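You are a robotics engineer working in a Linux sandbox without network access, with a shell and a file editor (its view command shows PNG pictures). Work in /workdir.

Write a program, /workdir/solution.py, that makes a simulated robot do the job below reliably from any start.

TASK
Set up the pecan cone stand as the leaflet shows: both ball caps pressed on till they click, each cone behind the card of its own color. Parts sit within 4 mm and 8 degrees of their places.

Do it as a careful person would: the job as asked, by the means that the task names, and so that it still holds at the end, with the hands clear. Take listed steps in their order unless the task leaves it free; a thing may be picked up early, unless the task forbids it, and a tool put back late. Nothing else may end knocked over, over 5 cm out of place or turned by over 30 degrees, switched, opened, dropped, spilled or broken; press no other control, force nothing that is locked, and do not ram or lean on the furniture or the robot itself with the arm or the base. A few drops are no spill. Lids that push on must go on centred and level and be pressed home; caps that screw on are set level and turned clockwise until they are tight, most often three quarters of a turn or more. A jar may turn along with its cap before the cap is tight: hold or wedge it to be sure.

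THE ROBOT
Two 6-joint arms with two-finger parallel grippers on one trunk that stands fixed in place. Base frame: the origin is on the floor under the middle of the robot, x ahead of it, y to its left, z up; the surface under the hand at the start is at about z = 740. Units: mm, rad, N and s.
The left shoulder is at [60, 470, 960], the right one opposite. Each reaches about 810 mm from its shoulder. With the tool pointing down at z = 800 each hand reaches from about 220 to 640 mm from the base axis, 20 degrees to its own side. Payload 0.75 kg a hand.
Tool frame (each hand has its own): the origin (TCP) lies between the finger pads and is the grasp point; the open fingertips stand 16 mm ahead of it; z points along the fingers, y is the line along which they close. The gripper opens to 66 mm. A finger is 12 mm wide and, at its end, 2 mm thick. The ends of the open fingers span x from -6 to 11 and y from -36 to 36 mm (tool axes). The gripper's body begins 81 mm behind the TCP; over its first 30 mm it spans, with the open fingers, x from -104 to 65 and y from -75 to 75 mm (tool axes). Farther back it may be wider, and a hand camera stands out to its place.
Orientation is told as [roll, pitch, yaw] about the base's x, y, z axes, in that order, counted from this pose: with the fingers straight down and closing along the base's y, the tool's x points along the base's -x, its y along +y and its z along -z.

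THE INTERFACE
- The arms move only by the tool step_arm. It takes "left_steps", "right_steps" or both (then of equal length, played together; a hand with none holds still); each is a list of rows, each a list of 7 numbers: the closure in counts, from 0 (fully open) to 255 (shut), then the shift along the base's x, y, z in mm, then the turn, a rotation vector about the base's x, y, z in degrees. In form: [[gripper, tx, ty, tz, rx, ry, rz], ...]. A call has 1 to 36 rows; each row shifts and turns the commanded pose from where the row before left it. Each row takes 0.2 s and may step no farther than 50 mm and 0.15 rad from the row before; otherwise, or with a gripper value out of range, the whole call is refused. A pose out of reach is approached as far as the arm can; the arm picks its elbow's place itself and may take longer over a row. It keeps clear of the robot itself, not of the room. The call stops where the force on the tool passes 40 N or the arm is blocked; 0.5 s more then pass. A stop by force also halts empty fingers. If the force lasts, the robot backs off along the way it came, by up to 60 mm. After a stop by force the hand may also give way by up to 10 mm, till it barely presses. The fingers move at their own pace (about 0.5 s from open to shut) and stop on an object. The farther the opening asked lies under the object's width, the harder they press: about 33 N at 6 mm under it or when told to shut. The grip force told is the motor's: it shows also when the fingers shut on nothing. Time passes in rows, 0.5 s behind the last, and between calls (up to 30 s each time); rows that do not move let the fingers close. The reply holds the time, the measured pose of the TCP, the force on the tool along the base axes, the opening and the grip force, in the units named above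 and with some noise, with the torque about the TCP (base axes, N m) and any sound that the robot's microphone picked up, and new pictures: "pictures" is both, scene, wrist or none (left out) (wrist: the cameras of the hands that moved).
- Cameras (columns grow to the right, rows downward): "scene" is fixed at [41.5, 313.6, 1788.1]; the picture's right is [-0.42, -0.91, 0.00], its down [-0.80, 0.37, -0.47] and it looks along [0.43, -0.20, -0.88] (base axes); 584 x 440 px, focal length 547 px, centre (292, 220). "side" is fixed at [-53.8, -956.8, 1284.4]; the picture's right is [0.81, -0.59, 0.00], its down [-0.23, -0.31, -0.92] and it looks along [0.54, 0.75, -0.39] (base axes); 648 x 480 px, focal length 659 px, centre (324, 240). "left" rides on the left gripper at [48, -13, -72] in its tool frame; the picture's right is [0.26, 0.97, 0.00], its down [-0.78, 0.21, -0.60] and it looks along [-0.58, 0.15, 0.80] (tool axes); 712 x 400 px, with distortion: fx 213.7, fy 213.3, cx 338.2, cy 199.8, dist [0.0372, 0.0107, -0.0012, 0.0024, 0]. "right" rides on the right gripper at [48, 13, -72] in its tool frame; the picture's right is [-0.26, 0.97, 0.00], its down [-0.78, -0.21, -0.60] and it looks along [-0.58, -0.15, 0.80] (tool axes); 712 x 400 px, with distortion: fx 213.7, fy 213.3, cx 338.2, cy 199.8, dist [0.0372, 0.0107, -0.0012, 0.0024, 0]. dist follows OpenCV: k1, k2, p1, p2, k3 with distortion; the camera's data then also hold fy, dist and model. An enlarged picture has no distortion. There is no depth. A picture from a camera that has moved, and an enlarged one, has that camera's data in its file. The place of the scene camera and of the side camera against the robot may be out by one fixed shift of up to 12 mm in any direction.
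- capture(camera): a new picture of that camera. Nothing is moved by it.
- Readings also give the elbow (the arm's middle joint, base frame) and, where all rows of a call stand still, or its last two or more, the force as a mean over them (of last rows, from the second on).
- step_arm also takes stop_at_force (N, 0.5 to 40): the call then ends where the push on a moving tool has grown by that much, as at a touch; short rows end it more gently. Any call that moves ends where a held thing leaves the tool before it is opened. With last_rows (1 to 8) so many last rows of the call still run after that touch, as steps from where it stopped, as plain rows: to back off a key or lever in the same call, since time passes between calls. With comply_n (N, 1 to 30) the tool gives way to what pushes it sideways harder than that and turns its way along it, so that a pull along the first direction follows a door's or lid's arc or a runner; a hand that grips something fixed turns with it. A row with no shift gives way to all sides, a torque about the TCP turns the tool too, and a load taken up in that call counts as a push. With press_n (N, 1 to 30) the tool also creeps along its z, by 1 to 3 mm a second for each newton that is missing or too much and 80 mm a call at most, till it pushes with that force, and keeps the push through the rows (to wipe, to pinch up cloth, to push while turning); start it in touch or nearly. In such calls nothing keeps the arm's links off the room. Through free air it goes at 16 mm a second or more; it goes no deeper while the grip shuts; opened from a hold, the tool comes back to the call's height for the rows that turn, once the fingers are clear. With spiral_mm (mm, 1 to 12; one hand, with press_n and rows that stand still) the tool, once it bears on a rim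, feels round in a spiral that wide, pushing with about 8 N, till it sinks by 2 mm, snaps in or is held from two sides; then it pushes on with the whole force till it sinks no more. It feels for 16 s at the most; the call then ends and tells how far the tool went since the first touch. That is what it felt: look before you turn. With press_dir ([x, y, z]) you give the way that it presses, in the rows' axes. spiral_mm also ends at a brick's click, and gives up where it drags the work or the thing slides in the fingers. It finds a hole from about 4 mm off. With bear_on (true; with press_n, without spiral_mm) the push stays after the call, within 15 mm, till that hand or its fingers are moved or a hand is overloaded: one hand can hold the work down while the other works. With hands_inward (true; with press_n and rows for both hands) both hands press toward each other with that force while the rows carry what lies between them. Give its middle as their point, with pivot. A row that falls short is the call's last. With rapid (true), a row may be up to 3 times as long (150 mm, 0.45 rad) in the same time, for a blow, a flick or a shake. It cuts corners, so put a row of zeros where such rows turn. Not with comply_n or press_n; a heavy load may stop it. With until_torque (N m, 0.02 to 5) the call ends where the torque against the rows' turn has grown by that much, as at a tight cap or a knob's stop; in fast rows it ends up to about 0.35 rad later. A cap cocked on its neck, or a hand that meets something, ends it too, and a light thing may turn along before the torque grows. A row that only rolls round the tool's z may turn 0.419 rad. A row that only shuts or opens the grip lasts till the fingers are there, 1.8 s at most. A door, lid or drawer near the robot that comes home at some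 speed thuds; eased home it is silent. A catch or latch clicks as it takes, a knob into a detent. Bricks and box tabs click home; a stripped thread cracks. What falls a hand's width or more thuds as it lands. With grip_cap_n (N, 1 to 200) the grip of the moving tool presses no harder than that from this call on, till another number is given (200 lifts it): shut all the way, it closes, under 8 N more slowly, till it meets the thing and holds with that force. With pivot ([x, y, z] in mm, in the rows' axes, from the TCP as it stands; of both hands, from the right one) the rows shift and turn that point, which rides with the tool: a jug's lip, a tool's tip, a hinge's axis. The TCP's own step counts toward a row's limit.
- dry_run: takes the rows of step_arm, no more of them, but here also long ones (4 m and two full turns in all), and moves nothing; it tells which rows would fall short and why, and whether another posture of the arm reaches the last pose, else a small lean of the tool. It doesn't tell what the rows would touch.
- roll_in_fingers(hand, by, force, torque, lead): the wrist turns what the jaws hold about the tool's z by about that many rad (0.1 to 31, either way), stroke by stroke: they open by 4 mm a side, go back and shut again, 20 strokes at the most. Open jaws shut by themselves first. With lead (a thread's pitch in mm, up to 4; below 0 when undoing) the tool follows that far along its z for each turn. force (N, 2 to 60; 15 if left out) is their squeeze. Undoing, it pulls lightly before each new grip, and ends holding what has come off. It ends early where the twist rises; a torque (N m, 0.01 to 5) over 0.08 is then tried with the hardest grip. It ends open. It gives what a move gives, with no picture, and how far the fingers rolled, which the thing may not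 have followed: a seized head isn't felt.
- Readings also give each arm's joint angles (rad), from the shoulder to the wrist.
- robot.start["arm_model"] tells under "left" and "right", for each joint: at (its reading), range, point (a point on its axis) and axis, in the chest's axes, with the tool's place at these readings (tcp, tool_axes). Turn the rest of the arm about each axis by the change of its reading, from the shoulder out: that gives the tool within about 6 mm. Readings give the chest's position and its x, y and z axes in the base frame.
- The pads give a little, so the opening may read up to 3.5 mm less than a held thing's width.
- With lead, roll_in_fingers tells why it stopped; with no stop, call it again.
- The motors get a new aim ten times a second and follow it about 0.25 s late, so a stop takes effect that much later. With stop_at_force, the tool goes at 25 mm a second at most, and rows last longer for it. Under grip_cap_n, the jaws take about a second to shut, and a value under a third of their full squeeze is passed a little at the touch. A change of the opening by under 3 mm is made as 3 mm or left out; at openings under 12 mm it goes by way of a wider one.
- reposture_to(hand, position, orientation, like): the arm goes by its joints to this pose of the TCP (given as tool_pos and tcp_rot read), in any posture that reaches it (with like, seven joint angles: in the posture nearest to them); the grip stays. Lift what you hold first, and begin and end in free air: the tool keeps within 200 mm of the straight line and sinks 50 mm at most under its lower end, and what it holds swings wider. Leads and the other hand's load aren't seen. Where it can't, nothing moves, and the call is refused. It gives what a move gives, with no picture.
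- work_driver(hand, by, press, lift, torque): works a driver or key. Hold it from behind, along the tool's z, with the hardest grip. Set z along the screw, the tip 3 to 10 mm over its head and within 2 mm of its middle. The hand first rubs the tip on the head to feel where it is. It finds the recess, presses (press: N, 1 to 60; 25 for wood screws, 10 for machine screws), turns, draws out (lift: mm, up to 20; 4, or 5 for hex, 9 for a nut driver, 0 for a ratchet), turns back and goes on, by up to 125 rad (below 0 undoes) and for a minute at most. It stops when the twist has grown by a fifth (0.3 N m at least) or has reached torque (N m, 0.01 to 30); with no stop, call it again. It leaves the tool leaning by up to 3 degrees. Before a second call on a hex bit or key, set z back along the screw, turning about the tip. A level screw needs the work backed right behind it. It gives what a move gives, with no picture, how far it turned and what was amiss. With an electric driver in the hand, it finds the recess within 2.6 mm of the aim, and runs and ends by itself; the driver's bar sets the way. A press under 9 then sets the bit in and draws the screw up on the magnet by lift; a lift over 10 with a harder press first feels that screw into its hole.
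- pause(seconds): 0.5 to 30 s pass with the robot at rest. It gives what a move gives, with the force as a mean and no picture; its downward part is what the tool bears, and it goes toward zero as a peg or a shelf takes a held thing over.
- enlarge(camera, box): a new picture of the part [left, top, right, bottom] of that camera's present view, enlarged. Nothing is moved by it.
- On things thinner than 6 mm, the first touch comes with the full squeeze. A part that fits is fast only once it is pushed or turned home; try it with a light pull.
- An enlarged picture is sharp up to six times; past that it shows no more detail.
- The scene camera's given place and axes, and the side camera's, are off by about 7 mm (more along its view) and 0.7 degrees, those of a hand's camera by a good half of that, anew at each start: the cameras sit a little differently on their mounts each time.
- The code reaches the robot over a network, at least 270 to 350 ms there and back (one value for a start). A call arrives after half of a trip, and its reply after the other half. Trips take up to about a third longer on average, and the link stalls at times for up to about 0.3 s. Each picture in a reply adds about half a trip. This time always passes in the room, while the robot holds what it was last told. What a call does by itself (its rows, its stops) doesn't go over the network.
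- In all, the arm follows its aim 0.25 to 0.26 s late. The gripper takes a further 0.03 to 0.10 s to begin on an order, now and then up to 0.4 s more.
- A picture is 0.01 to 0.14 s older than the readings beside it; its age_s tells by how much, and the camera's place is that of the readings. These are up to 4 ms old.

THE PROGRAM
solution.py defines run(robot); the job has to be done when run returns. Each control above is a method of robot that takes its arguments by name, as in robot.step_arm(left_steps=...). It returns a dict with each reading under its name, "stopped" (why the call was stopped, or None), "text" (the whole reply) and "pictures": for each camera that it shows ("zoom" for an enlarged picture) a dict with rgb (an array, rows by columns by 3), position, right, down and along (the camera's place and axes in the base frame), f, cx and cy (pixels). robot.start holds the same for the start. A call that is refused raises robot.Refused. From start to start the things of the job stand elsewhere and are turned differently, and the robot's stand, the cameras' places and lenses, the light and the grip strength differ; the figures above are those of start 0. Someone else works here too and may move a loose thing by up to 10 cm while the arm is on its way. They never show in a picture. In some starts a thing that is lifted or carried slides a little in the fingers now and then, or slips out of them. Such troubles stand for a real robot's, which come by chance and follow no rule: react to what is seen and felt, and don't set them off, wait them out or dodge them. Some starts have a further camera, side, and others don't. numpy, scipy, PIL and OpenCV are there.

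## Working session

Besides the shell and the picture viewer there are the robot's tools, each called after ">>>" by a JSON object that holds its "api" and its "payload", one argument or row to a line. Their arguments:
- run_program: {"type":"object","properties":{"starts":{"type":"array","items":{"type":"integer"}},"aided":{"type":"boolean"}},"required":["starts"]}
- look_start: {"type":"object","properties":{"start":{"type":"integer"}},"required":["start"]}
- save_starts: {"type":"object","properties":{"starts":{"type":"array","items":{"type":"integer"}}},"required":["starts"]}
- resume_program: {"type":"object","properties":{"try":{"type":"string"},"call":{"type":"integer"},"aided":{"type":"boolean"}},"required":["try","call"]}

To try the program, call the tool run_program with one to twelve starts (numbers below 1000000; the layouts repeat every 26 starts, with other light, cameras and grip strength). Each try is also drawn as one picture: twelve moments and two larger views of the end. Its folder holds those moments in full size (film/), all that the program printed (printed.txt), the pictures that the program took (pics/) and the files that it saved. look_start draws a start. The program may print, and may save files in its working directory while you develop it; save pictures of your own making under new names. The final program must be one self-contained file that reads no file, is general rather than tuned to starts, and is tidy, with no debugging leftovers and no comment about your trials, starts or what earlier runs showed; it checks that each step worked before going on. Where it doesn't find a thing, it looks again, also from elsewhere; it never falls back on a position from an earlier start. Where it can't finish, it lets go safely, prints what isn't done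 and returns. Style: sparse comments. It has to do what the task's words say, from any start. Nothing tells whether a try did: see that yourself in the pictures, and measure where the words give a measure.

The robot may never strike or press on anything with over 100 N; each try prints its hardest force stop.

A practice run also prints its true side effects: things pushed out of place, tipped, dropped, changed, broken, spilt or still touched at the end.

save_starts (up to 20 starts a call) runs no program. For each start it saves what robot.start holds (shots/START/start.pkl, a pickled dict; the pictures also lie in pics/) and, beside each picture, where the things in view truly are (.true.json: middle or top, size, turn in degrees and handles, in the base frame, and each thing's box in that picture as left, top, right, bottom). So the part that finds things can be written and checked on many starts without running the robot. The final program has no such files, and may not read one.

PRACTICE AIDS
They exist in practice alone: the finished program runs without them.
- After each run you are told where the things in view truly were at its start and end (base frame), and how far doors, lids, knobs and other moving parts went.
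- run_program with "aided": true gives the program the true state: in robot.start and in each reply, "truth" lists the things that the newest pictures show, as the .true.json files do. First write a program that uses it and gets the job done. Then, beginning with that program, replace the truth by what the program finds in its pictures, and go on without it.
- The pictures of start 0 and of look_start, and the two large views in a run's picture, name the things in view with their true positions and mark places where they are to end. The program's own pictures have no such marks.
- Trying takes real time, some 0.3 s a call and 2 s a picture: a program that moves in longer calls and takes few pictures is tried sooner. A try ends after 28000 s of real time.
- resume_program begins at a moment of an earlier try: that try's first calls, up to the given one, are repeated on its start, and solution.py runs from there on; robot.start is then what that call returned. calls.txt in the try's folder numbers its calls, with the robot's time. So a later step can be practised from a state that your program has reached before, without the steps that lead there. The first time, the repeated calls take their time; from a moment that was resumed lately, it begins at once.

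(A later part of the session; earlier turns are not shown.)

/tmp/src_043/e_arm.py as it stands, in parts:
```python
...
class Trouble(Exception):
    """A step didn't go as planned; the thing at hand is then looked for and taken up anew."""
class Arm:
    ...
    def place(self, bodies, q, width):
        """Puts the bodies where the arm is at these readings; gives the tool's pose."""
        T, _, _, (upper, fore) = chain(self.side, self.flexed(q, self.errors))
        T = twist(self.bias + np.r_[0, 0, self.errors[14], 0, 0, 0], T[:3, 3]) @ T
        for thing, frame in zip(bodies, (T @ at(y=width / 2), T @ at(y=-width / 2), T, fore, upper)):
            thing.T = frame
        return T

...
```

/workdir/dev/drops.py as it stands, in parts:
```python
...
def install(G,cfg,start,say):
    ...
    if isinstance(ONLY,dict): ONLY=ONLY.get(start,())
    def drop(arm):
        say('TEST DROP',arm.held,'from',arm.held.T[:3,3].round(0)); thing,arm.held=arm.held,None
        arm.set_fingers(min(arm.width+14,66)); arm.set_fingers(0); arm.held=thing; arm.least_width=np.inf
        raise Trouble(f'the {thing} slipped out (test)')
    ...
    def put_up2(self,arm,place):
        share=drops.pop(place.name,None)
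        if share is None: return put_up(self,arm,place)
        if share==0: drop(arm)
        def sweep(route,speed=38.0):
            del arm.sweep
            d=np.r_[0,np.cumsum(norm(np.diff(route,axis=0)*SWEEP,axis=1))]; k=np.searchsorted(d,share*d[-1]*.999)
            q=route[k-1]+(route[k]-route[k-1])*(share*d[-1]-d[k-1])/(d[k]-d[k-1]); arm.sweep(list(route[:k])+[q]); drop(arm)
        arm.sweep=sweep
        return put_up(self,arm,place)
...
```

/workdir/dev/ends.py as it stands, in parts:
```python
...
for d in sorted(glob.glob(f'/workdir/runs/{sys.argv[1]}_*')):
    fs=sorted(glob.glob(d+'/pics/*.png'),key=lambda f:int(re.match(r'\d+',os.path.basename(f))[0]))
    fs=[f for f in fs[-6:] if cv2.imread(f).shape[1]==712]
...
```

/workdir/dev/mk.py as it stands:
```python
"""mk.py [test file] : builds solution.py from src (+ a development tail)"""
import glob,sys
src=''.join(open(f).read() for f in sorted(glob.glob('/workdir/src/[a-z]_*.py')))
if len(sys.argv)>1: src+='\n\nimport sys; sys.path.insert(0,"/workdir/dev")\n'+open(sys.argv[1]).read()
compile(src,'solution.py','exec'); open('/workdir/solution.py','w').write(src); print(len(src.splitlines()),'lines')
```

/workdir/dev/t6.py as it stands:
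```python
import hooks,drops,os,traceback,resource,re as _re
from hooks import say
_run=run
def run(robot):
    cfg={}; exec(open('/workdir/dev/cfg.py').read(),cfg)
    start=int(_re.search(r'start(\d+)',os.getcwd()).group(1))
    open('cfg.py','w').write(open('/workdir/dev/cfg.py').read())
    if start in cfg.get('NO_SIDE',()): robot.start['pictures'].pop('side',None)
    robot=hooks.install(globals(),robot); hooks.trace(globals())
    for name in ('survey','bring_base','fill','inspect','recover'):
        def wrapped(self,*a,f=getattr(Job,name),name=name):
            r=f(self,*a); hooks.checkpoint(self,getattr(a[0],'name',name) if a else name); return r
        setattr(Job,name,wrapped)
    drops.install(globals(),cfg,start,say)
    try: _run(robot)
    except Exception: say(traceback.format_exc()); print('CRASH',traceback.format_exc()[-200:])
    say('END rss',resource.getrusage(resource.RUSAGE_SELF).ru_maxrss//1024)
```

View /tmp/hp2.png

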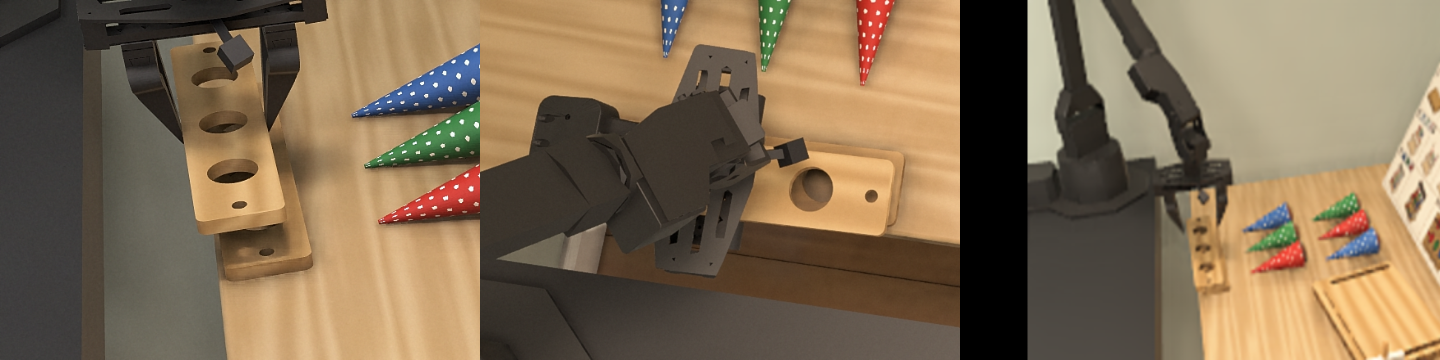

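```bash
cd /workdir && python3 - <<'E'
s=open('dev/drops.py').read()
s=s.replace("        share=drops.pop(place.name,None)\n","        share=drops.pop(place.name,None)\n        if share is None and place.name in fails and arm.name=='left':\n            fails.remove(place.name); self.troubles=1; raise Trouble('does not go in (test)')\n")
s=s.replace("    def drop(arm):","    fails=list(cfg.get('FAILS',{}).get(start,()))\n    def drop(arm):")
open('dev/drops.py','w').write(s)
E
cat > dev/cfg.py <<'E'
DROPS={114408:{'blue card':.3,'green card':.15},172:{'blue card':.5,'green card':.7,'red card':.2},173:{'blue card':.4,'green card':.25,'red card':.6},174:{'blue card':.1,'green card':.6,'red card':.4}}
FAILS={114408:['blue card','green card'],173:['green card']}
ONLY=('card',)
E
python3 dev/mk.py dev/t6.py
```

```text
2841 lines
```

>>> {"api": "run_program", "payload": {
  "starts": [114408,172,173,174],
  "aided": true
}}

```text
start 114408: the program ran to its end; ended at 965 s after 432 calls; force stops 0; side effects: none; picture: runs/045_start114408/film.png
truly, at the start (base frame, mm): stand base middle [546.0, 67.0, 748.0], turned -86.0 degrees; end board middle [484.0, -196.0, 812.0], turned -89.0 degrees; cone shelf middle [301.0, 37.0, 745.0], turned -92.0 degrees; sign post middle [528.0, -295.0, 788.0], turned -89.0 degrees; end board middle [485.0, -246.0, 812.0], turned -89.0 degrees; cone shelf middle [399.0, -2.0, 745.0], turned -86.0 degrees; sign post middle [444.0, -297.0, 788.0], turned -89.0 degrees; sign board middle [625.0, -231.0, 762.0], turned -107.0 degrees; red pecan cone middle [405.0, 255.0, 753.0], turned -90.0 degrees; red pecan cone middle [565.0, 331.0, 753.0], turned -90.0 degrees; red flavor card middle [492.0, -360.0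, 766.0], turned -89.0 degrees; green pecan cone middle [405.0, 331.0, 753.0], turned -90.0 degrees; green pecan cone middle [565.0, 407.0, 753.0], turned -90.0 degrees; green flavor card middle [540.0, -359.0, 766.0], turned -89.0 degrees; blue pecan cone middle [405.0, 407.0, 753.0], turned -90.0 degrees; blue pecan cone middle [565.0, 255.0, 753.0], turned -90.0 degrees
truly, at the end (base frame, mm): stand base middle [406.0, 5.0, 748.0], turned -38.0 degrees; end board middle [484.0, -196.0, 812.0], turned -89.0 degrees; cone shelf middle [280.0, 281.0, 745.0], turned 90.0 degrees; sign post middle [528.0, -294.0, 789.0], turned -89.0 degrees; end board middle [485.0, -246.0, 812.0], turned -89.0 degrees; cone shelf middle [268.0, 280.0, 755.0], turned 90.0 degrees; sign post middle [445.0, -297.0, 789.0], turned -89.0 degrees; sign board middle [625.0, -231.0, 762.0], turned -107.0 degrees; red pecan cone middle [405.0, 255.0, 753.0], turned -90.0 degrees; red pecan cone middle [565.0, 331.0, 753.0], turned -90.0 degrees; red flavor card middle [492.0, -359.0, 766.0], turned -89.0 degrees; green pecan cone middle [405.0, 331.0, 753.0], turned -90.0 degrees; green pecan cone middle [565.0, 407.0, 753.0], turned -90.0 degrees; green flavor card middle [582.0, -259.0, 752.0], turned -120.0 degrees; blue pecan cone middle [405.0, 407.0, 753.0], turned -90.0 degrees; blue pecan cone middle [565.0, 255.0, 753.0], turned -90.0 degrees
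the blue card slipped out (test); looking again
the green card slipped out (test); looking again
the green card slipped out of the right hand; looking again
the fingers missed the green card; looking again
the fingers missed the green card; looking again
the fingers missed the green card; looking again
the fingers missed the green card; looking again
the fingers missed the green card; looking again
no part can be got to the place of the green card; looking again
no part can be got to the place of the green card; looking again
giving up: no part can be got to the place of the green card
not done: right end board, left end board, front shelf, back shelf, left ball cap, right ball cap, blue back cone, green back cone, red back cone, left sign post, right sign post, sign, blue front cone, green front cone, red front cone, green card, red card

start 172: the program ran to its end; ended at 683 s after 308 calls; force stops 0; side effects: none; picture: runs/045_start172/film.png
truly, at the start (base frame, mm): stand base middle [548.0, 115.0, 748.0], turned -88.0 degrees; end board middle [496.0, -98.0, 812.0], turned -94.0 degrees; cone shelf middle [284.0, 95.0, 745.0], turned -90.0 degrees; sign post middle [530.0, -201.0, 788.0], turned -94.0 degrees; end board middle [492.0, -148.0, 812.0], turned -94.0 degrees; cone shelf middle [384.0, 90.0, 745.0], turned -80.0 degrees; sign post middle [447.0, -195.0, 788.0], turned -94.0 degrees; sign board middle [729.0, -155.0, 762.0], turned 128.0 degrees; red pecan cone middle [405.0, 305.0, 753.0], turned -90.0 degrees; red pecan cone middle [565.0, 381.0, 753.0], turned -90.0 degrees; red flavor card middle [488.0, -262.0, 766.0], turned -94.0 degrees; green pecan cone middle [405.0, 381.0, 753.0], turned -90.0 degrees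; green pecan cone middle [565.0, 457.0, 753.0], turned -90.0 degrees; green flavor card middle [536.0, -266.0, 766.0], turned -94.0 degrees; blue pecan cone middle [405.0, 457.0, 753.0], turned -90.0 degrees; blue pecan cone middle [565.0, 305.0, 753.0], turned -90.0 degrees
truly, at the end (base frame, mm): stand base middle [389.0, 61.0, 748.0], turned -6.0 degrees; end board middle [496.0, -98.0, 812.0], turned -94.0 degrees; cone shelf middle [273.0, 374.0, 745.0], turned -89.0 degrees; sign post middle [530.0, -201.0, 788.0], turned -94.0 degrees; end board middle [492.0, -148.0, 812.0], turned -94.0 degrees; cone shelf middle [284.0, 374.0, 755.0], turned 91.0 degrees; sign post middle [447.0, -195.0, 788.0], turned -94.0 degrees; sign board middle [729.0, -155.0, 762.0], turned 128.0 degrees; red pecan cone middle [405.0, 305.0, 753.0], turned -90.0 degrees; red pecan cone middle [565.0, 381.0, 753.0], turned -90.0 degrees; red flavor card middle [488.0, -262.0, 766.0], turned -94.0 degrees; green pecan cone middle [405.0, 381.0, 753.0], turned -90.0 degrees; green pecan cone middle [565.0, 457.0, 753.0], turned -90.0 degrees; green flavor card middle [536.0, -266.0, 766.0], turned -94.0 degrees; blue pecan cone middle [405.0, 457.0, 753.0], turned -90.0 degrees; blue pecan cone middle [565.0, 305.0, 753.0], turned -90.0 degrees
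the blue card slipped out (test); looking again
the blue card slipped out of the right hand; looking again
no part can be got to the place of the blue card; looking again
no part can be got to the place of the blue card; looking again
no part can be got to the place of the blue card; looking again
no part can be got to the place of the blue card; looking again
no part can be got to the place of the blue card; looking again
no part can be got to the place of the blue card; looking again
no part can be got to the place of the blue card; looking again
giving up: no part can be got to the place of the blue card
not done: right end board, left end board, front shelf, back shelf, left ball cap, right ball cap, blue back cone, green back cone, red back cone, left sign post, right sign post, sign, blue front cone, green front cone, red front cone, blue card, green card, red card

start 173: the program ran to its end; ended at 914 s after 407 calls; force stops 0; side effects: none; picture: runs/045_start173/film.png
truly, at the start (base frame, mm): stand base middle [587.0, 69.0, 748.0], turned -89.0 degrees; end board middle [510.0, -127.0, 812.0], turned -93.0 degrees; cone shelf middle [355.0, 57.0, 745.0], turned -81.0 degrees; sign post middle [548.0, -229.0, 788.0], turned -93.0 degrees; end board middle [508.0, -177.0, 812.0], turned -93.0 degrees; cone shelf middle [447.0, 60.0, 745.0], turned -89.0 degrees; sign post middle [464.0, -225.0, 788.0], turned -93.0 degrees; sign board middle [655.0, -263.0, 762.0], turned -92.0 degrees; red pecan cone middle [455.0, 255.0, 753.0], turned -90.0 degrees; red pecan cone middle [615.0, 331.0, 753.0], turned -90.0 degrees; red flavor card middle [507.0, -291.0, 766.0], turned -93.0 degrees; green pecan cone middle [455.0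, 331.0, 753.0], turned -90.0 degrees; green pecan cone middle [615.0, 407.0, 753.0], turned -90.0 degrees; green flavor card middle [555.0, -293.0, 766.0], turned -93.0 degrees; blue pecan cone middle [455.0, 407.0, 753.0], turned -90.0 degrees; blue pecan cone middle [615.0, 255.0, 753.0], turned -90.0 degrees
truly, at the end (base frame, mm): stand base middle [445.0, 30.0, 748.0], turned -8.0 degrees; end board middle [510.0, -127.0, 812.0], turned -93.0 degrees; cone shelf middle [323.0, 330.0, 745.0], turned 89.0 degrees; sign post middle [548.0, -229.0, 788.0], turned -93.0 degrees; end board middle [508.0, -177.0, 812.0], turned -93.0 degrees; cone shelf middle [334.0, 329.0, 755.0], turned 89.0 degrees; sign post middle [464.0, -225.0, 788.0], turned -93.0 degrees; sign board middle [655.0, -263.0, 762.0], turned -92.0 degrees; red pecan cone middle [455.0, 255.0, 753.0], turned -90.0 degrees; red pecan cone middle [615.0, 331.0, 753.0], turned -90.0 degrees; red flavor card middle [507.0, -291.0, 766.0], turned -93.0 degrees; green pecan cone middle [455.0, 331.0, 753.0], turned -90.0 degrees; green pecan cone middle [615.0, 407.0, 753.0], turned -90.0 degrees; green flavor card middle [555.0, -293.0, 766.0], turned -93.0 degrees; blue pecan cone middle [455.0, 407.0, 753.0], turned -90.0 degrees; blue pecan cone middle [615.0, 255.0, 753.0], turned -90.0 degrees
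the blue card slipped out (test); looking again
the fingers missed the blue card; looking again
the fingers missed the blue card; looking again
no part can be got to the place of the blue card; looking again
no part can be got to the place of the blue card; looking again
no part can be got to the place of the blue card; looking again
the blue card isn't to be seen where it should be; looking again
the fingers missed the blue card; looking again
the fingers missed the blue card; looking again
giving up: the fingers missed the blue card
not done: right end board, left end board, front shelf, back shelf, left ball cap, right ball cap, blue back cone, green back cone, red back cone, left sign post, right sign post, sign, blue front cone, green front cone, red front cone, blue card, green card, red card

start 174: the program ran to its end; ended at 760 s after 367 calls; force stops 0; side effects: none; picture: runs/045_start174/film.png
truly, at the start (base frame, mm): stand base middle [557.0, 55.0, 748.0], turned -87.0 degrees; end board middle [500.0, -170.0, 812.0], turned -90.0 degrees; cone shelf middle [305.0, 80.0, 745.0], turned -84.0 degrees; sign post middle [542.0, -269.0, 788.0], turned -90.0 degrees; end board middle [500.0, -220.0, 812.0], turned -90.0 degrees; cone shelf middle [405.0, 59.0, 745.0], turned -94.0 degrees; sign post middle [458.0, -270.0, 788.0], turned -90.0 degrees; sign board middle [614.0, -229.0, 762.0], turned -95.0 degrees; red pecan cone middle [405.0, 255.0, 753.0], turned -90.0 degrees; red pecan cone middle [565.0, 331.0, 753.0], turned -90.0 degrees; red flavor card middle [505.0, -334.0, 766.0], turned -90.0 degrees; green pecan cone middle [405.0, 331.0, 753.0], turned -90.0 degrees; green pecan cone middle [565.0, 407.0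, 753.0], turned -90.0 degrees; green flavor card middle [553.0, -333.0, 766.0], turned -90.0 degrees; blue pecan cone middle [405.0, 407.0, 753.0], turned -90.0 degrees; blue pecan cone middle [565.0, 255.0, 753.0], turned -90.0 degrees
truly, at the end (base frame, mm): stand base middle [406.0, 26.0, 748.0], turned -38.0 degrees; end board middle [500.0, -170.0, 812.0], turned -90.0 degrees; cone shelf middle [278.0, 303.0, 745.0], turned -90.0 degrees; sign post middle [542.0, -270.0, 788.0], turned -90.0 degrees; end board middle [500.0, -220.0, 812.0], turned -90.0 degrees; cone shelf middle [271.0, 300.0, 755.0], turned 90.0 degrees; sign post middle [458.0, -270.0, 788.0], turned -90.0 degrees; sign board middle [614.0, -229.0, 762.0], turned -95.0 degrees; red pecan cone middle [405.0, 255.0, 753.0], turned -90.0 degrees; red pecan cone middle [565.0, 331.0, 753.0], turned -90.0 degrees; red flavor card middle [504.0, -334.0, 766.0], turned -90.0 degrees; green pecan cone middle [405.0, 331.0, 753.0], turned -90.0 degrees; green pecan cone middle [565.0, 407.0, 753.0], turned -90.0 degrees; green flavor card middle [455.0, -121.0, 758.0], turned -49.0 degrees; blue pecan cone middle [405.0, 407.0, 753.0], turned -90.0 degrees; blue pecan cone middle [565.0, 255.0, 753.0], turned -90.0 degrees
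the blue card slipped out (test); looking again
the green card slipped out (test); looking again
no part can be got to the place of the green card; looking again
no part can be got to the place of the green card; looking again
the green card isn't where it was; looking again
no part can be got to the place of the green card; looking again
no part can be got to the place of the green card; looking again
no part can be got to the place of the green card; looking again
no part can be got to the place of the green card; looking again
no part can be got to the place of the green card; looking again
giving up: no part can be got to the place of the green card
not done: right end board, left end board, front shelf, back shelf, left ball cap, right ball cap, blue back cone, green back cone, red back cone, left sign post, right sign post, sign, blue front cone, green front cone, red front cone, green card, red card
```

```bash
cd /workdir && for s in 114408 172 173; do echo == $s; sed -n '/TEST DROP/,$p' runs/045_start$s/dev.txt | grep -v 'descend\|review\|recover\|no part' | grep 'DROP\|TROUBLE\|grasp\|set_fingers 0\|move' | cut -c1-135 | head -42; done
```

```text
== 114408
[172] TEST DROP blue card from [ 454. -321.  881.]
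[174] set_fingers 0 -> 0.0
[174] TROUBLE the blue card slipped out (test)
[199] grasp right green card at [ 538. -356.  746.] lean 0
[210] move miss [ 0.  -0.3 -0.7] [0.1 0.  0.1] z 797.7 F [1.0, 0.5, 3.0]
[211] set_fingers 0 -> 0.7
[212] move miss [-1.3 -1.1 -1.6] [-0.1  0.2  0.1] z 812.0 F [5.3, 0.8, -5.8]
[213] move miss [-1.2 -0.8 -0.7] [-0.2  0.2  0. ] z 827.7 F [3.9, 0.1, -5.9]
[215] TEST DROP green card from [ 558. -315.  888.]
[217] set_fingers 0 -> 0.0
[217] TROUBLE the green card slipped out (test)
[234] grasp right green card at [ 568. -321.  759.] lean 1
[244] move miss [ 2.1 -0.4 -1.6] [-0.  -0.3 -0.1] z 775.8 F [-2.8, -0.2, 9.5]
[245] move miss [ 0.3 -0.4  2.5] [-0.  -0.2 -0.2] z 800.0 F [2.0, 0.5, -6.4]
[247] move miss [ 0.6 -0.  -2.3] [-0.1  0.2  0. ] z 775.7 F [1.3, 0.0, 9.3]
[248] set_fingers 0 -> 55.6
[249] move miss [-0.3 -0.9 -0.1] [-0.1  0.1  0.2] z 788.9 F [5.8, 1.0, -5.4]
[250] move miss [ 0.3 -1.1  0.5] [ 0.1 -0.1 -0.1] z 803.4 F [5.6, 1.6, -5.0]
[251] TROUBLE the green card slipped out of the right hand
[266] grasp right green card at [ 575. -279.  735.] lean 21
[276] move miss [ 0.8 -0.5  0.4] [-0.1 -0.1 -0.1] z 782.9 F [-3.5, -0.5, 2.9]
[277] set_fingers 0 -> 0.0
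[277] TROUBLE the fingers missed the green card
[318] grasp right green card at [ 572. -279.  733.] lean 19
[326] move miss [ 0.9 -0.5  2.2] [ 0.1 -0.3  0.1] z 779.0 F [-3.5, -1.3, 3.9]
[327] move miss [-1.1 -1.4 -0.6] [ 0.1  0.2 -0.2] z 806.7 F [6.0, 2.7, -5.7]
[330] move miss [ 1.1 -0.  -0.1] [ 0.4 -0.1 -0.3] z 782.3 F [0.2, 0.2, 2.4]
[331] set_fingers 0 -> 0.0
[331] TROUBLE the fingers missed the green card
[341] grasp right green card at [ 571. -280.  733.] lean 19
[351] move miss [ 0.7 -1.1  0.2] [ 0.  -0.1 -0.5] z 781.0 F [-4.2, -0.7, 2.6]
[352] set_fingers 0 -> 0.0
[352] TROUBLE the fingers missed the green card
[365] grasp right green card at [ 570. -282.  733.] lean 18
[374] move miss [0.8 0.1 0.5] [-0.2 -0.2  0.1] z 780.7 F [0.0, -0.6, 2.6]
[375] set_fingers 0 -> 0.0
[375] TROUBLE the fingers missed the green card
[397] grasp right green card at [ 569. -283.  730.] lean 18
[406] move miss [ 2.2 -0.9  1.4] [-0.1 -0.3 -0.5] z 777.1 F [-2.5, -0.8, 3.6]
[407] move miss [-0.7 -0.6 -0.5] [-0.1  0.4  0.1] z 804.0 F [1.0, 0.8, -6.2]
[409] move miss [ 1.7 -0.4  2.2] [ 0.1 -0.7 -0. ] z 777.2 F [-9.9, -3.4, 3.8]
[410] set_fingers 0 -> 0.0
== 172
[177] TEST DROP blue card from [ 460. -143.  938.]
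[179] set_fingers 0 -> 0.0
[179] TROUBLE the blue card slipped out (test)
[196] grasp left blue card at [352. -67. 741.] lean 20
[205] move miss [-0.5 -0.2 -1.7] [-0.1  0.2 -0.1] z 758.8 F [-7.3, 13.0, 6.8]
[206] set_fingers 0 -> 55.5
[207] move miss [ 0.   1.7 -0.8] [0.4 0.4 0.5] z 772.9 F [6.2, -12.3, -6.2]
[208] move miss [-0.8  1.  -1.1] [0.3 0.4 0.3] z 789.0 F [5.5, -11.3, -5.7]
[218] move miss [-0.3 -2.1 -3.8] [-0.2  0.4 -0.5] z 1113.2 F [-6.2, -6.3, -2.0]
[219] set_fingers 0 -> 0.8
[220] set_fingers 0 -> 0.8
[222] move miss [ 0.4  1.4 -3.6] [0.3 0.4 0.1] z 1127.8 F [9.3, -8.1, 1.1]
[225] TROUBLE the blue card slipped out of the right hand
== 173
[173] TEST DROP blue card from [ 485. -210.  940.]
[175] set_fingers 0 -> 0.0
[175] TROUBLE the blue card slipped out (test)
[203] grasp right blue card at [511. -53. 750.] lean 29
[213] move miss [1.7 1.7 0.5] [ 0.3 -0.2 -0.3] z 799.5 F [-4.1, -5.7, 2.5]
[214] move miss [-0.7 -0.4 -0.3] [0.3 0.1 0.2] z 825.3 F [0.4, 1.3, -4.7]
[216] move miss [-0.4 -3.1 -3.5] [-0.5  0.2  0. ] z 803.7 F [-4.9, -6.4, 2.5]
[217] move miss [ 1.6 -0.8  2. ] [-0.2 -0.1  0.2] z 823.0 F [10.4, 14.5, -4.1]
[221] move miss [ 0.8 -0.  -1.4] [ 0.2 -0.1 -0.2] z 799.5 F [-1.0, -0.1, 2.5]
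[222] set_fingers 0 -> 0.0
[222] TROUBLE the fingers missed the blue card
[233] grasp right blue card at [509. -51. 749.] lean 30
[242] move miss [2.  0.3 2. ] [ 0.4 -0.5 -0.3] z 794.7 F [-3.5, -3.9, 2.4]
[243] move miss [-0.  -2.1  0.3] [-0.3 -0.  -0. ] z 821.3 F [2.1, 1.1, -5.7]
[245] move miss [2.9 0.8 2.7] [ 0.5 -0.7 -0.1] z 794.9 F [-7.0, -8.6, 1.9]
[246] set_fingers 0 -> 0.0
[246] TROUBLE the fingers missed the blue card
[343] grasp right blue card at [522. -61. 743.] lean 19
[350] TROUBLE the blue card isn't to be seen where it should be
[363] grasp right blue card at [520. -69. 734.] lean 8
[372] move miss [ 1.5 -1.5 -1.1] [-0.1 -0.1 -0.4] z 785.4 F [-1.6, -1.3, 2.4]
[373] move miss [ 0.6 -2.2 -1.5] [-0.   0.1 -0.1] z 810.8 F [2.8, 2.9, -6.6]
[375] move miss [-0.4 -0.4 -0.7] [-0.  -0.3 -0.1] z 784.4 F [-3.0, -3.0, 3.3]
[376] set_fingers 0 -> 0.0
[376] TROUBLE the fingers missed the blue card
[387] grasp right blue card at [520. -69. 734.] lean 18
[400] move miss [ 0.5  0.6 -1.5] [ 0.1 -0.1 -0.2] z 784.5 F [-1.5, -3.6, 4.3]
[401] set_fingers 0 -> 0.0
[401] TROUBLE the fingers missed the blue card
```

```bash
cd /workdir && python3 - <<'E'
import glob,re,os,cv2,numpy as np
rows=[]
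for s in (114408,172,173,174):
    d=f'runs/045_start{s}'
    fs=sorted(glob.glob(d+'/pics/*.png'),key=lambda f:int(re.match(r'\d+',os.path.basename(f))[0]))
    fs=[f for f in fs if cv2.imread(f).shape[1]==712]
    print(s,len(fs))
    pick={114408:[-9,-6,-3,-1],172:[-5,-4,-3,-1],173:[-9,-7,-3,-1],174:[-6,-4,-2,-1]}[s]
    rows.append(np.hstack([cv2.putText(cv2.resize(cv2.imread(fs[k]),(380,214)),f'{s} {os.path.basename(fs[k])[:3]}',(5,20),0,.6,(255,255,0),2) for k in pick]))
cv2.imwrite('/tmp/hp.png',np.vstack(rows))
E
```

```text
114408 57
172 44
173 60
174 51
```

View /tmp/hp.png

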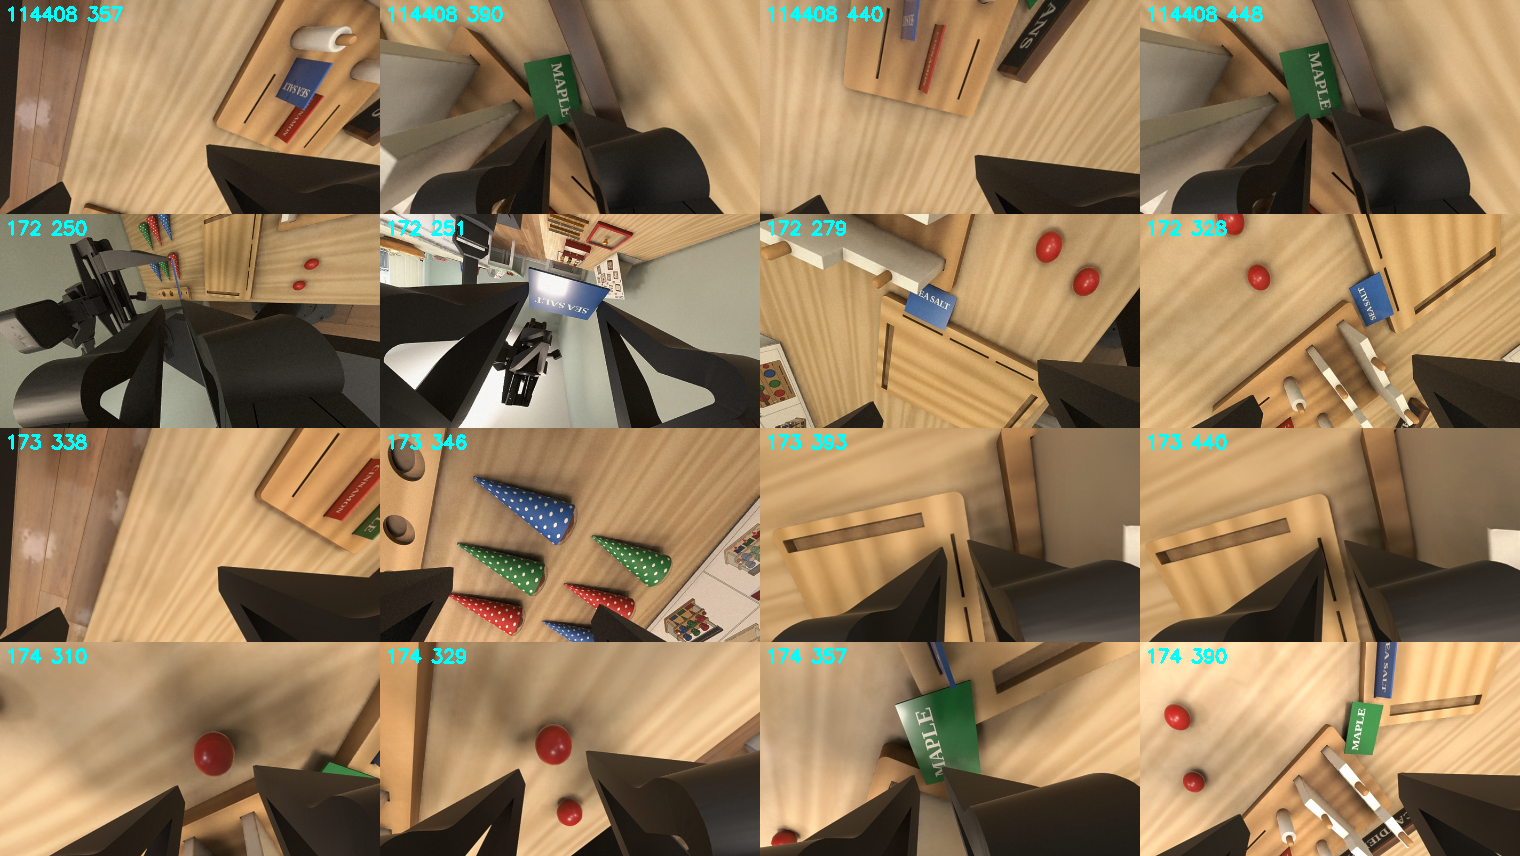

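```bash
cd /workdir && cat runs/0[2-4]*/printed.txt | grep -o 'the [a-z ]* slipped out of' | sed 's/the \(red \|green \|blue \)\?//' | sort | uniq -c; sed -n '/    def gather/,$p;' src/f_sight.py; sed -n '/    def lose/,/^    def [a-k,m-z]/p' src/f_sight.py | head -30
```

```text
      3 board slipped out of
      4 card slipped out of
     10 cone slipped out of
     17 shelf slipped out of
      1 sign slipped out of
    def gather(self, views, centre=WORK_MIDDLE, half=WORK_HALF):
        """Adds those of the lost things that show in the views; for a fallen one, the first has to be a hand's."""
        for group in [group for group in self.lost if views[0].camera in self.arms or not group[0].fallen]:
            sure, T = detect(views, group, centre, half, self.things)
            if sure > 0.68:
                self.find_at(group, T, views)

    def find_at(self, group, T, views):
        """Notes where a thing has turned up, how it lies and on what."""
        if group in self.lost:
            self.lost.remove(group)
            self.things += group
        put(group, T)
        thing, rests = group[0], [rest for rest, _ in RESTS[group[0].kind]]
        if thing.facing is not None:
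            contrast, way = hole_of(views[0], thing)
            thing.facing = way * (contrast > 0.35)
        thing.on, thing.rest = None, int(np.argmin([tilt_of(T @ inv(rest)) for rest in rests]))
        if thing.rest and thing.kind in BLANKS and upside_down(views, thing):
            thing.T = thing.T @ twist(np.r_[0, 0, 0, np.pi * Y], thing.shape.middle)
        floors = [t for t in self.things
                  if t.kind in FLOORS and t.middle[2] < thing.middle[2] - 4 and gap(thing, t, 3) < 3]
        lie = thing.T @ inv(rests[thing.rest])
        if floors and thing.fallen:
            thing.on = max(floors, key=lambda t: t.middle[2])
        elif tilt_of(lie) < rad(4) and abs(lie[2, 3] - TABLE) < 3.5:
            put(group, at(*lie[:2, 3], TABLE, yaw_of(lie)) @ rests[thing.rest])
            thing.fallen = False

    def review(self, views, sought=None):
        """Looks anew for the things that the views should show and hardly do; gives those that have moved or gone."""
        changed = []
        near_by = [t for t in self.things if not sought or norm(t.middle - sought.middle) < 120 + t.shape.radius]
        for thing in sorted(near_by, key=lambda t: t.on is not None):
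            if thing not in self.things or thing.kind == "leaflet" or isinstance(thing.on, Arm):
                continue
            group, before = self.family(thing), copy(thing)
            others = [t for t in self.things if t not in group]
            sure = quality([Trace(view, group, others, most=150) for view in views], thing)
            shown = share_shown(views, group, others)
            if sure > (0.93 if thing is sought else 0.6) or shown < 0.3 or thing.fallen and sure > 0.5:
                continue
            near, T = rate(views, group, before.T, others)
            far, S = detect(views, group, before.middle, (140, 140), others)
            if far > max(near + (0.04 if thing is sought or not sought else 0.2), 0.68):
                T = S
            elif near < max(sure + 0.1, 0.68) or thing.on is not None:
                T = before.T
            put(group, before.T)
            if norm(apply(T, thing.shape.middle) - before.middle) > 4:
                thing.upset()
                self.find_at(group, T, views)
                changed.append(thing)
            elif max(sure, near) < 0.3 and (thing is sought or thing.on is None and shown > 0.6):
                self.lose(thing)
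                changed.append(thing)
        return changed

    def find_edge(self, views):
        """Where the table ends on the robot's side."""
        xs = np.arange(360.0, 150, -3)
        P = np.array([[(x, y, TABLE) for y in range(-400, 500, 20)] for x in xs])
        drops = []
        for view in views:
            v, u, shown = view.pixels(P)
            light = np.where(shown & ~view.covered(self.things)[v, u], tone(view.smooth[v, u])[..., 0], np.nan)
            drops.append(light[:-4] - light[4:])
        drops = np.hstack(drops)
        steep = ((drops > 0.15).sum(1) > 0.6 * np.isfinite(drops).sum(1) + 3)
        nearest = min(apply(t.T, t.shape.wires)[:, 0].min() for t in self.things)
        self.edge = min(xs[4:][steep].max() + 3, nearest) if steep.any() else nearest

    def freedom(self, thing, scale):
        if thing.on is None or thing.fallen:
            L = spread((0.6, 0.6, 0.3), 0.35) if thing.fallen else sliding(0.6, 0.35)
            return Freedom(self.family(thing), L * scale, thing.middle)
        home = thing.on.T @ thing.seat
        pivot = apply(home, thing.pivot)
        L = np.kron(np.eye(2), home[:3, :3]) @ thing.play * scale
        return Freedom(self.family(thing), L, pivot, untwist(thing.T @ inv(home), pivot))

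    def look(self, cameras, P, focus, thorough=False):
        return self.fit([self.snap(camera, P) for camera in cameras], focus, thorough)

    def fit(self, views, focus, thorough=False):
        """Fits all that shows to the views, searching more widely till the fit is good.

        focus tells for some things how many times their usual play they may be off; gives how sure each of them is."""
        groups = [[t for t in self.family(thing) if t is thing or t not in focus] for thing in focus]
        groups.append([t for t in self.things if not any(t in group for group in groups)])
        traced = lambda: [[Trace(v, group, self.things, most=300) for v in views if group] for group in groups]
        arms = {}
        for name, arm in self.arms.items():
            riding = [m for v in views if v.camera == name for m in (v, *v.screens)] + [arm.held] * bool(arm.held)
            if riding:
                arms[arm] = Freedom(riding, spread(1.6, 0.4), arm.T[:3, 3] - arm.bias[:3], arm.bias)
        own = {thing: self.freedom(thing, focus.get(thing, 1)) for thing in self.things}
        freedoms = [*arms.values(), *own.values(), *map(Swell, views)]
        freedoms += [Freedom([view], spread(0.6, 0.05), [*focus, *self.things][0].middle)
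                     for view in views if view.camera in self.fixed]
        movable = views + self.things + [part for view in views for part in view.screens]
        best = first = Snapshot(movable, freedoms)
        rounds = (True, 0, False), (True, 1, True), (False, len(groups), False), (False, 0, True)
        for afresh, arms_by, things_too in rounds:
            (first if afresh else best).restore()
            traces = traced()
            for freedom in arms.values():
                search([t for some in traces[::-1][:arms_by] for t in some if len(t) > 15], freedom)
            for thing, some in zip(focus, traces * things_too):
                slid = isinstance(thing.on, Arm) and not afresh and (thorough or best.sure[0] < 0.6)
                search(some, own[thing], scale=3 if slid else 1)
            for reaches in ((5, 4, 3), (2, 2)):
                traces = traced()
                refine(sum(traces, []), freedoms, reaches)
            sure = [quality(some, thing) for thing, some in zip(focus, traces)]
            stray = sum(f.z @ f.z for f in arms.values())
            merit = np.mean(sure or 0) + 0.3 * support(traces[-1]) - 0.002 * stray - 0.01 * (best is not first)
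            if merit > best.merit:
                best = Snapshot(movable, freedoms, merit, sure)
            if min(best.sure, default=0) > 0.8 and not thorough:
                break
        best.restore()
        sure, biases = best.sure, {arm: f.L @ f.z for arm, f in arms.items()}
        for arm, bias in biases.items():
            arm.bias = bias
            if arm.held:
                arm.grip = squared_up(inv(arm.place(arm.bodies, arm.q, arm.width)) @ arm.held.T)
            arm.update()
        for card in self.all("card") * bool(min(sure, default=0) > 0.6):
            for view in views * (card.paint is None):
                card.tones.append(tone(view.smooth[within(Trace(view, [card], self.things), card)]))
        return sure
    def lose(self, thing, fallen=True):
        group = self.family(thing)
        self.things, thing.on = [t for t in self.things if t not in group], None
        thing.fallen = fallen and thing.kind not in ("base", "rack")
        if fallen:
            thing.upset()
        self.lost.append(group)

    def gather(self, views, centre=WORK_MIDDLE, half=WORK_HALF):
```

```bash
cd /workdir && grep -n '^def \|^class ' src/d_vision.py | tr '\n' ' '; sed -n '/^def painted/,/^def detect_askew/p' src/d_vision.py | head -5; sed -n '/^def quality/,/^def hole_of/p' src/d_vision.py | head -190
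```

```text
8:def tone(rgb): 14:def edge_distances(img): 38:class Lens: 63:class View(Lens): 123:def camera_pose(picture): 127:def in_sight(eye, P, things): 135:class Trace: 222:def support(traces, thing=None): 229:def spread(shift, turn, R=None): 235:def sliding(shift, turn): 239:class Freedom: 262:class Swell: 278:def refine(traces, freedoms, reaches=(4, 3, 2, 2)): 305:def search(traces, freedom, tries=900, scale=1): 349:def put(group, T): 356:def within(trace, thing): 364:def paint_share(traces, thing): 371:def quality(traces, thing): 378:def likely_places(view, group, rest, period, centre, size, others): 416:def rate(views, group, T, others): 435:def share_shown(views, group, others): 441:def overlaps(a, b): 446:def borne(thing, others): 452:def upside_down(views, thing): 462:def hole_of(view, cap): 476:def levels(thing, centre, size, others): 482:def detect(views, group, centre, size, others): 507:def strange_edges(view, things): 524:def strange_lines(views, things, centre): 552:def poses_along(shape, line): 564:def edge_fit(view, shape, poses): 576:def detect_askew(views, group, others): def quality(traces, thing):
    """How sure it is, from 0 to 1, that the thing and those traced with it lie where they are put."""
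    if thing.paint in (None, "white") or thing.kind == "card":
        return support(traces)
    return support(traces) * min(1, paint_share(traces, thing) / 0.55)


def likely_places(view, group, rest, period, centre, size, others):
    """Poses on the table at which the edges of a group of things might lie, the likeliest first."""
    root = group[0]
    step = 3 if root.shape.radius < 80 else 6
    grid = np.mgrid[-size[0]:size[0] + 1:step, -size[1]:size[1] + 1:step].transpose(1, 2, 0) + centre[:2]
    covered = view.covered([t for t in others if not (root.fallen and t.kind in FLOORS)])
    height = TABLE + apply(rest, root.shape.middle)[2]
    v, u, shown = view.pixels(np.dstack([grid, np.full(grid.shape[:2], height)]))
    if root.paint:
        shown &= cv2.blur((view.paints[root.paint] & ~covered).astype(np.float32), (5, 5))[v, u] > 0.3
    if not shown.any():
        return []
    centre = grid[shown].mean(0)
    rows, cols = (np.flatnonzero(shown.any(axis)) for axis in (1, 0))
    grid, shown = (a[rows[0]:rows[-1] + 1, cols[0]:cols[-1] + 1] for a in (grid, shown))
    width = 0.7 * step * view.f / norm(np.r_[centre, TABLE] - view.eye)
    near = (255 / (1 + (np.arange(256) / (2 * width)) ** 2)).astype(np.uint8)[view.distances]
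    near[:, covered] = 64
    K = np.array([[view.f, 0, view.c[0]], [0, view.f, view.c[1]], [0, 0, 1]]) @ view.T[:3, :3].T
    onto_grid = step * K[:, [1, 0, 2]]
    yaws = rad(np.arange(0, period, 5))
    fits = np.zeros((len(yaws),) + shown.shape, np.float32)
    for fit, yaw in zip(fits, yaws):
        put(group, at(*centre, TABLE, yaw) @ rest)
        trace = Trace(view, group, None, pitch=3, most=70)
        for P, k in zip(trace.P + np.r_[grid[0, 0] - centre, 0] - view.eye, trace.bins()):
            onto_grid[:, 2] = K @ P
            fit += cv2.warpPerspective(near[k], onto_grid, shown.shape[::-1],
                                       flags=cv2.WARP_INVERSE_MAP | cv2.INTER_NEAREST, borderValue=64)
        fit *= shown / (255 * max(len(trace), 1))
    places = []
    while len(places) < 7 and fits.max() > 0.36:
        i, *cell = np.unravel_index(fits.argmax(), fits.shape)
        places.append(at(*grid[tuple(cell)], TABLE, yaws[i]) @ rest)
        fits[(abs(wrap(yaws - yaws[i])) < 0.4)[:, None, None] & (norm(grid - grid[tuple(cell)], axis=2) < 18)] = 0
    return places


def rate(views, group, T, others):
    """Fits a group of things to the views, starting from the pose T; gives how sure that is, and the pose."""
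    put(group, T)
    root, before = group[0], [view.T for view in views]
    freedoms = [Freedom(group, spread(4, 4) if root.fallen else sliding(5, 4), root.middle)]
    if root.fallen or root.kind == "sign":
        search([Trace(view, group, others) for view in views], freedoms[0], 450 if root.fallen else 150)
    for view in views:
        ray = turn_onto(Z, unit(root.middle - view.eye))
        freedoms.append(Freedom([view], spread((0.7, 0.7, view.doubt[0]), view.doubt[1], ray), root.middle))
    for reaches in ((6, 4, 3), (3, 2)):
        traces = [Trace(view, group, others, most=150) for view in views]
        refine(traces, freedoms, reaches)
    sure = quality(traces, root) * min(1, 0.45 + share_shown(views, group, others))
    for view, T in zip(views, before):
        view.T = T
    return sure, root.T


def share_shown(views, group, others):
    """How much of a group of things the best of the views shows."""
    count = lambda view, screens: len(Trace(view, group, screens, most=9999))
    return max(count(view, others) / max(count(view, None), 20) for view in views)


def overlaps(a, b):
    core = lambda one, other: apply(inv(other.T) @ one.T, 0.6 * one.shape.wires + 0.4 * one.shape.middle)
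    return any(depth_in(other.shape, core(one, other)).max() > 1 for one, other in ((a, b), (b, a)))


def borne(thing, others):
    """Whether a thing touches the table or anything else."""
    lowest = apply(thing.T, thing.shape.wires)[:, 2].min()
    return lowest < TABLE + 7 or any(gap(thing, other, 6) < 6 for other in others)


def upside_down(views, thing):
    """Whether the print on a card or sign that lies flat runs the other way than its pose has it."""
    view = max(views, key=lambda view: len(Trace(view, [thing], most=9999)))
    x, z = np.mgrid[BLANKS[thing.kind]].reshape(2, -1)
    patch = np.c_[x, 0 * x + thing.shape.box_half[1], z]
    mirrored = thing.shape.middle + (patch - thing.shape.middle) * [-1, 1, -1]
    here, there = (tone(view.smooth[view.pixels(apply(thing.T, P))[:2]])[:, 0].std() for P in (patch, mirrored))
    return here > there


def hole_of(view, cap):
```

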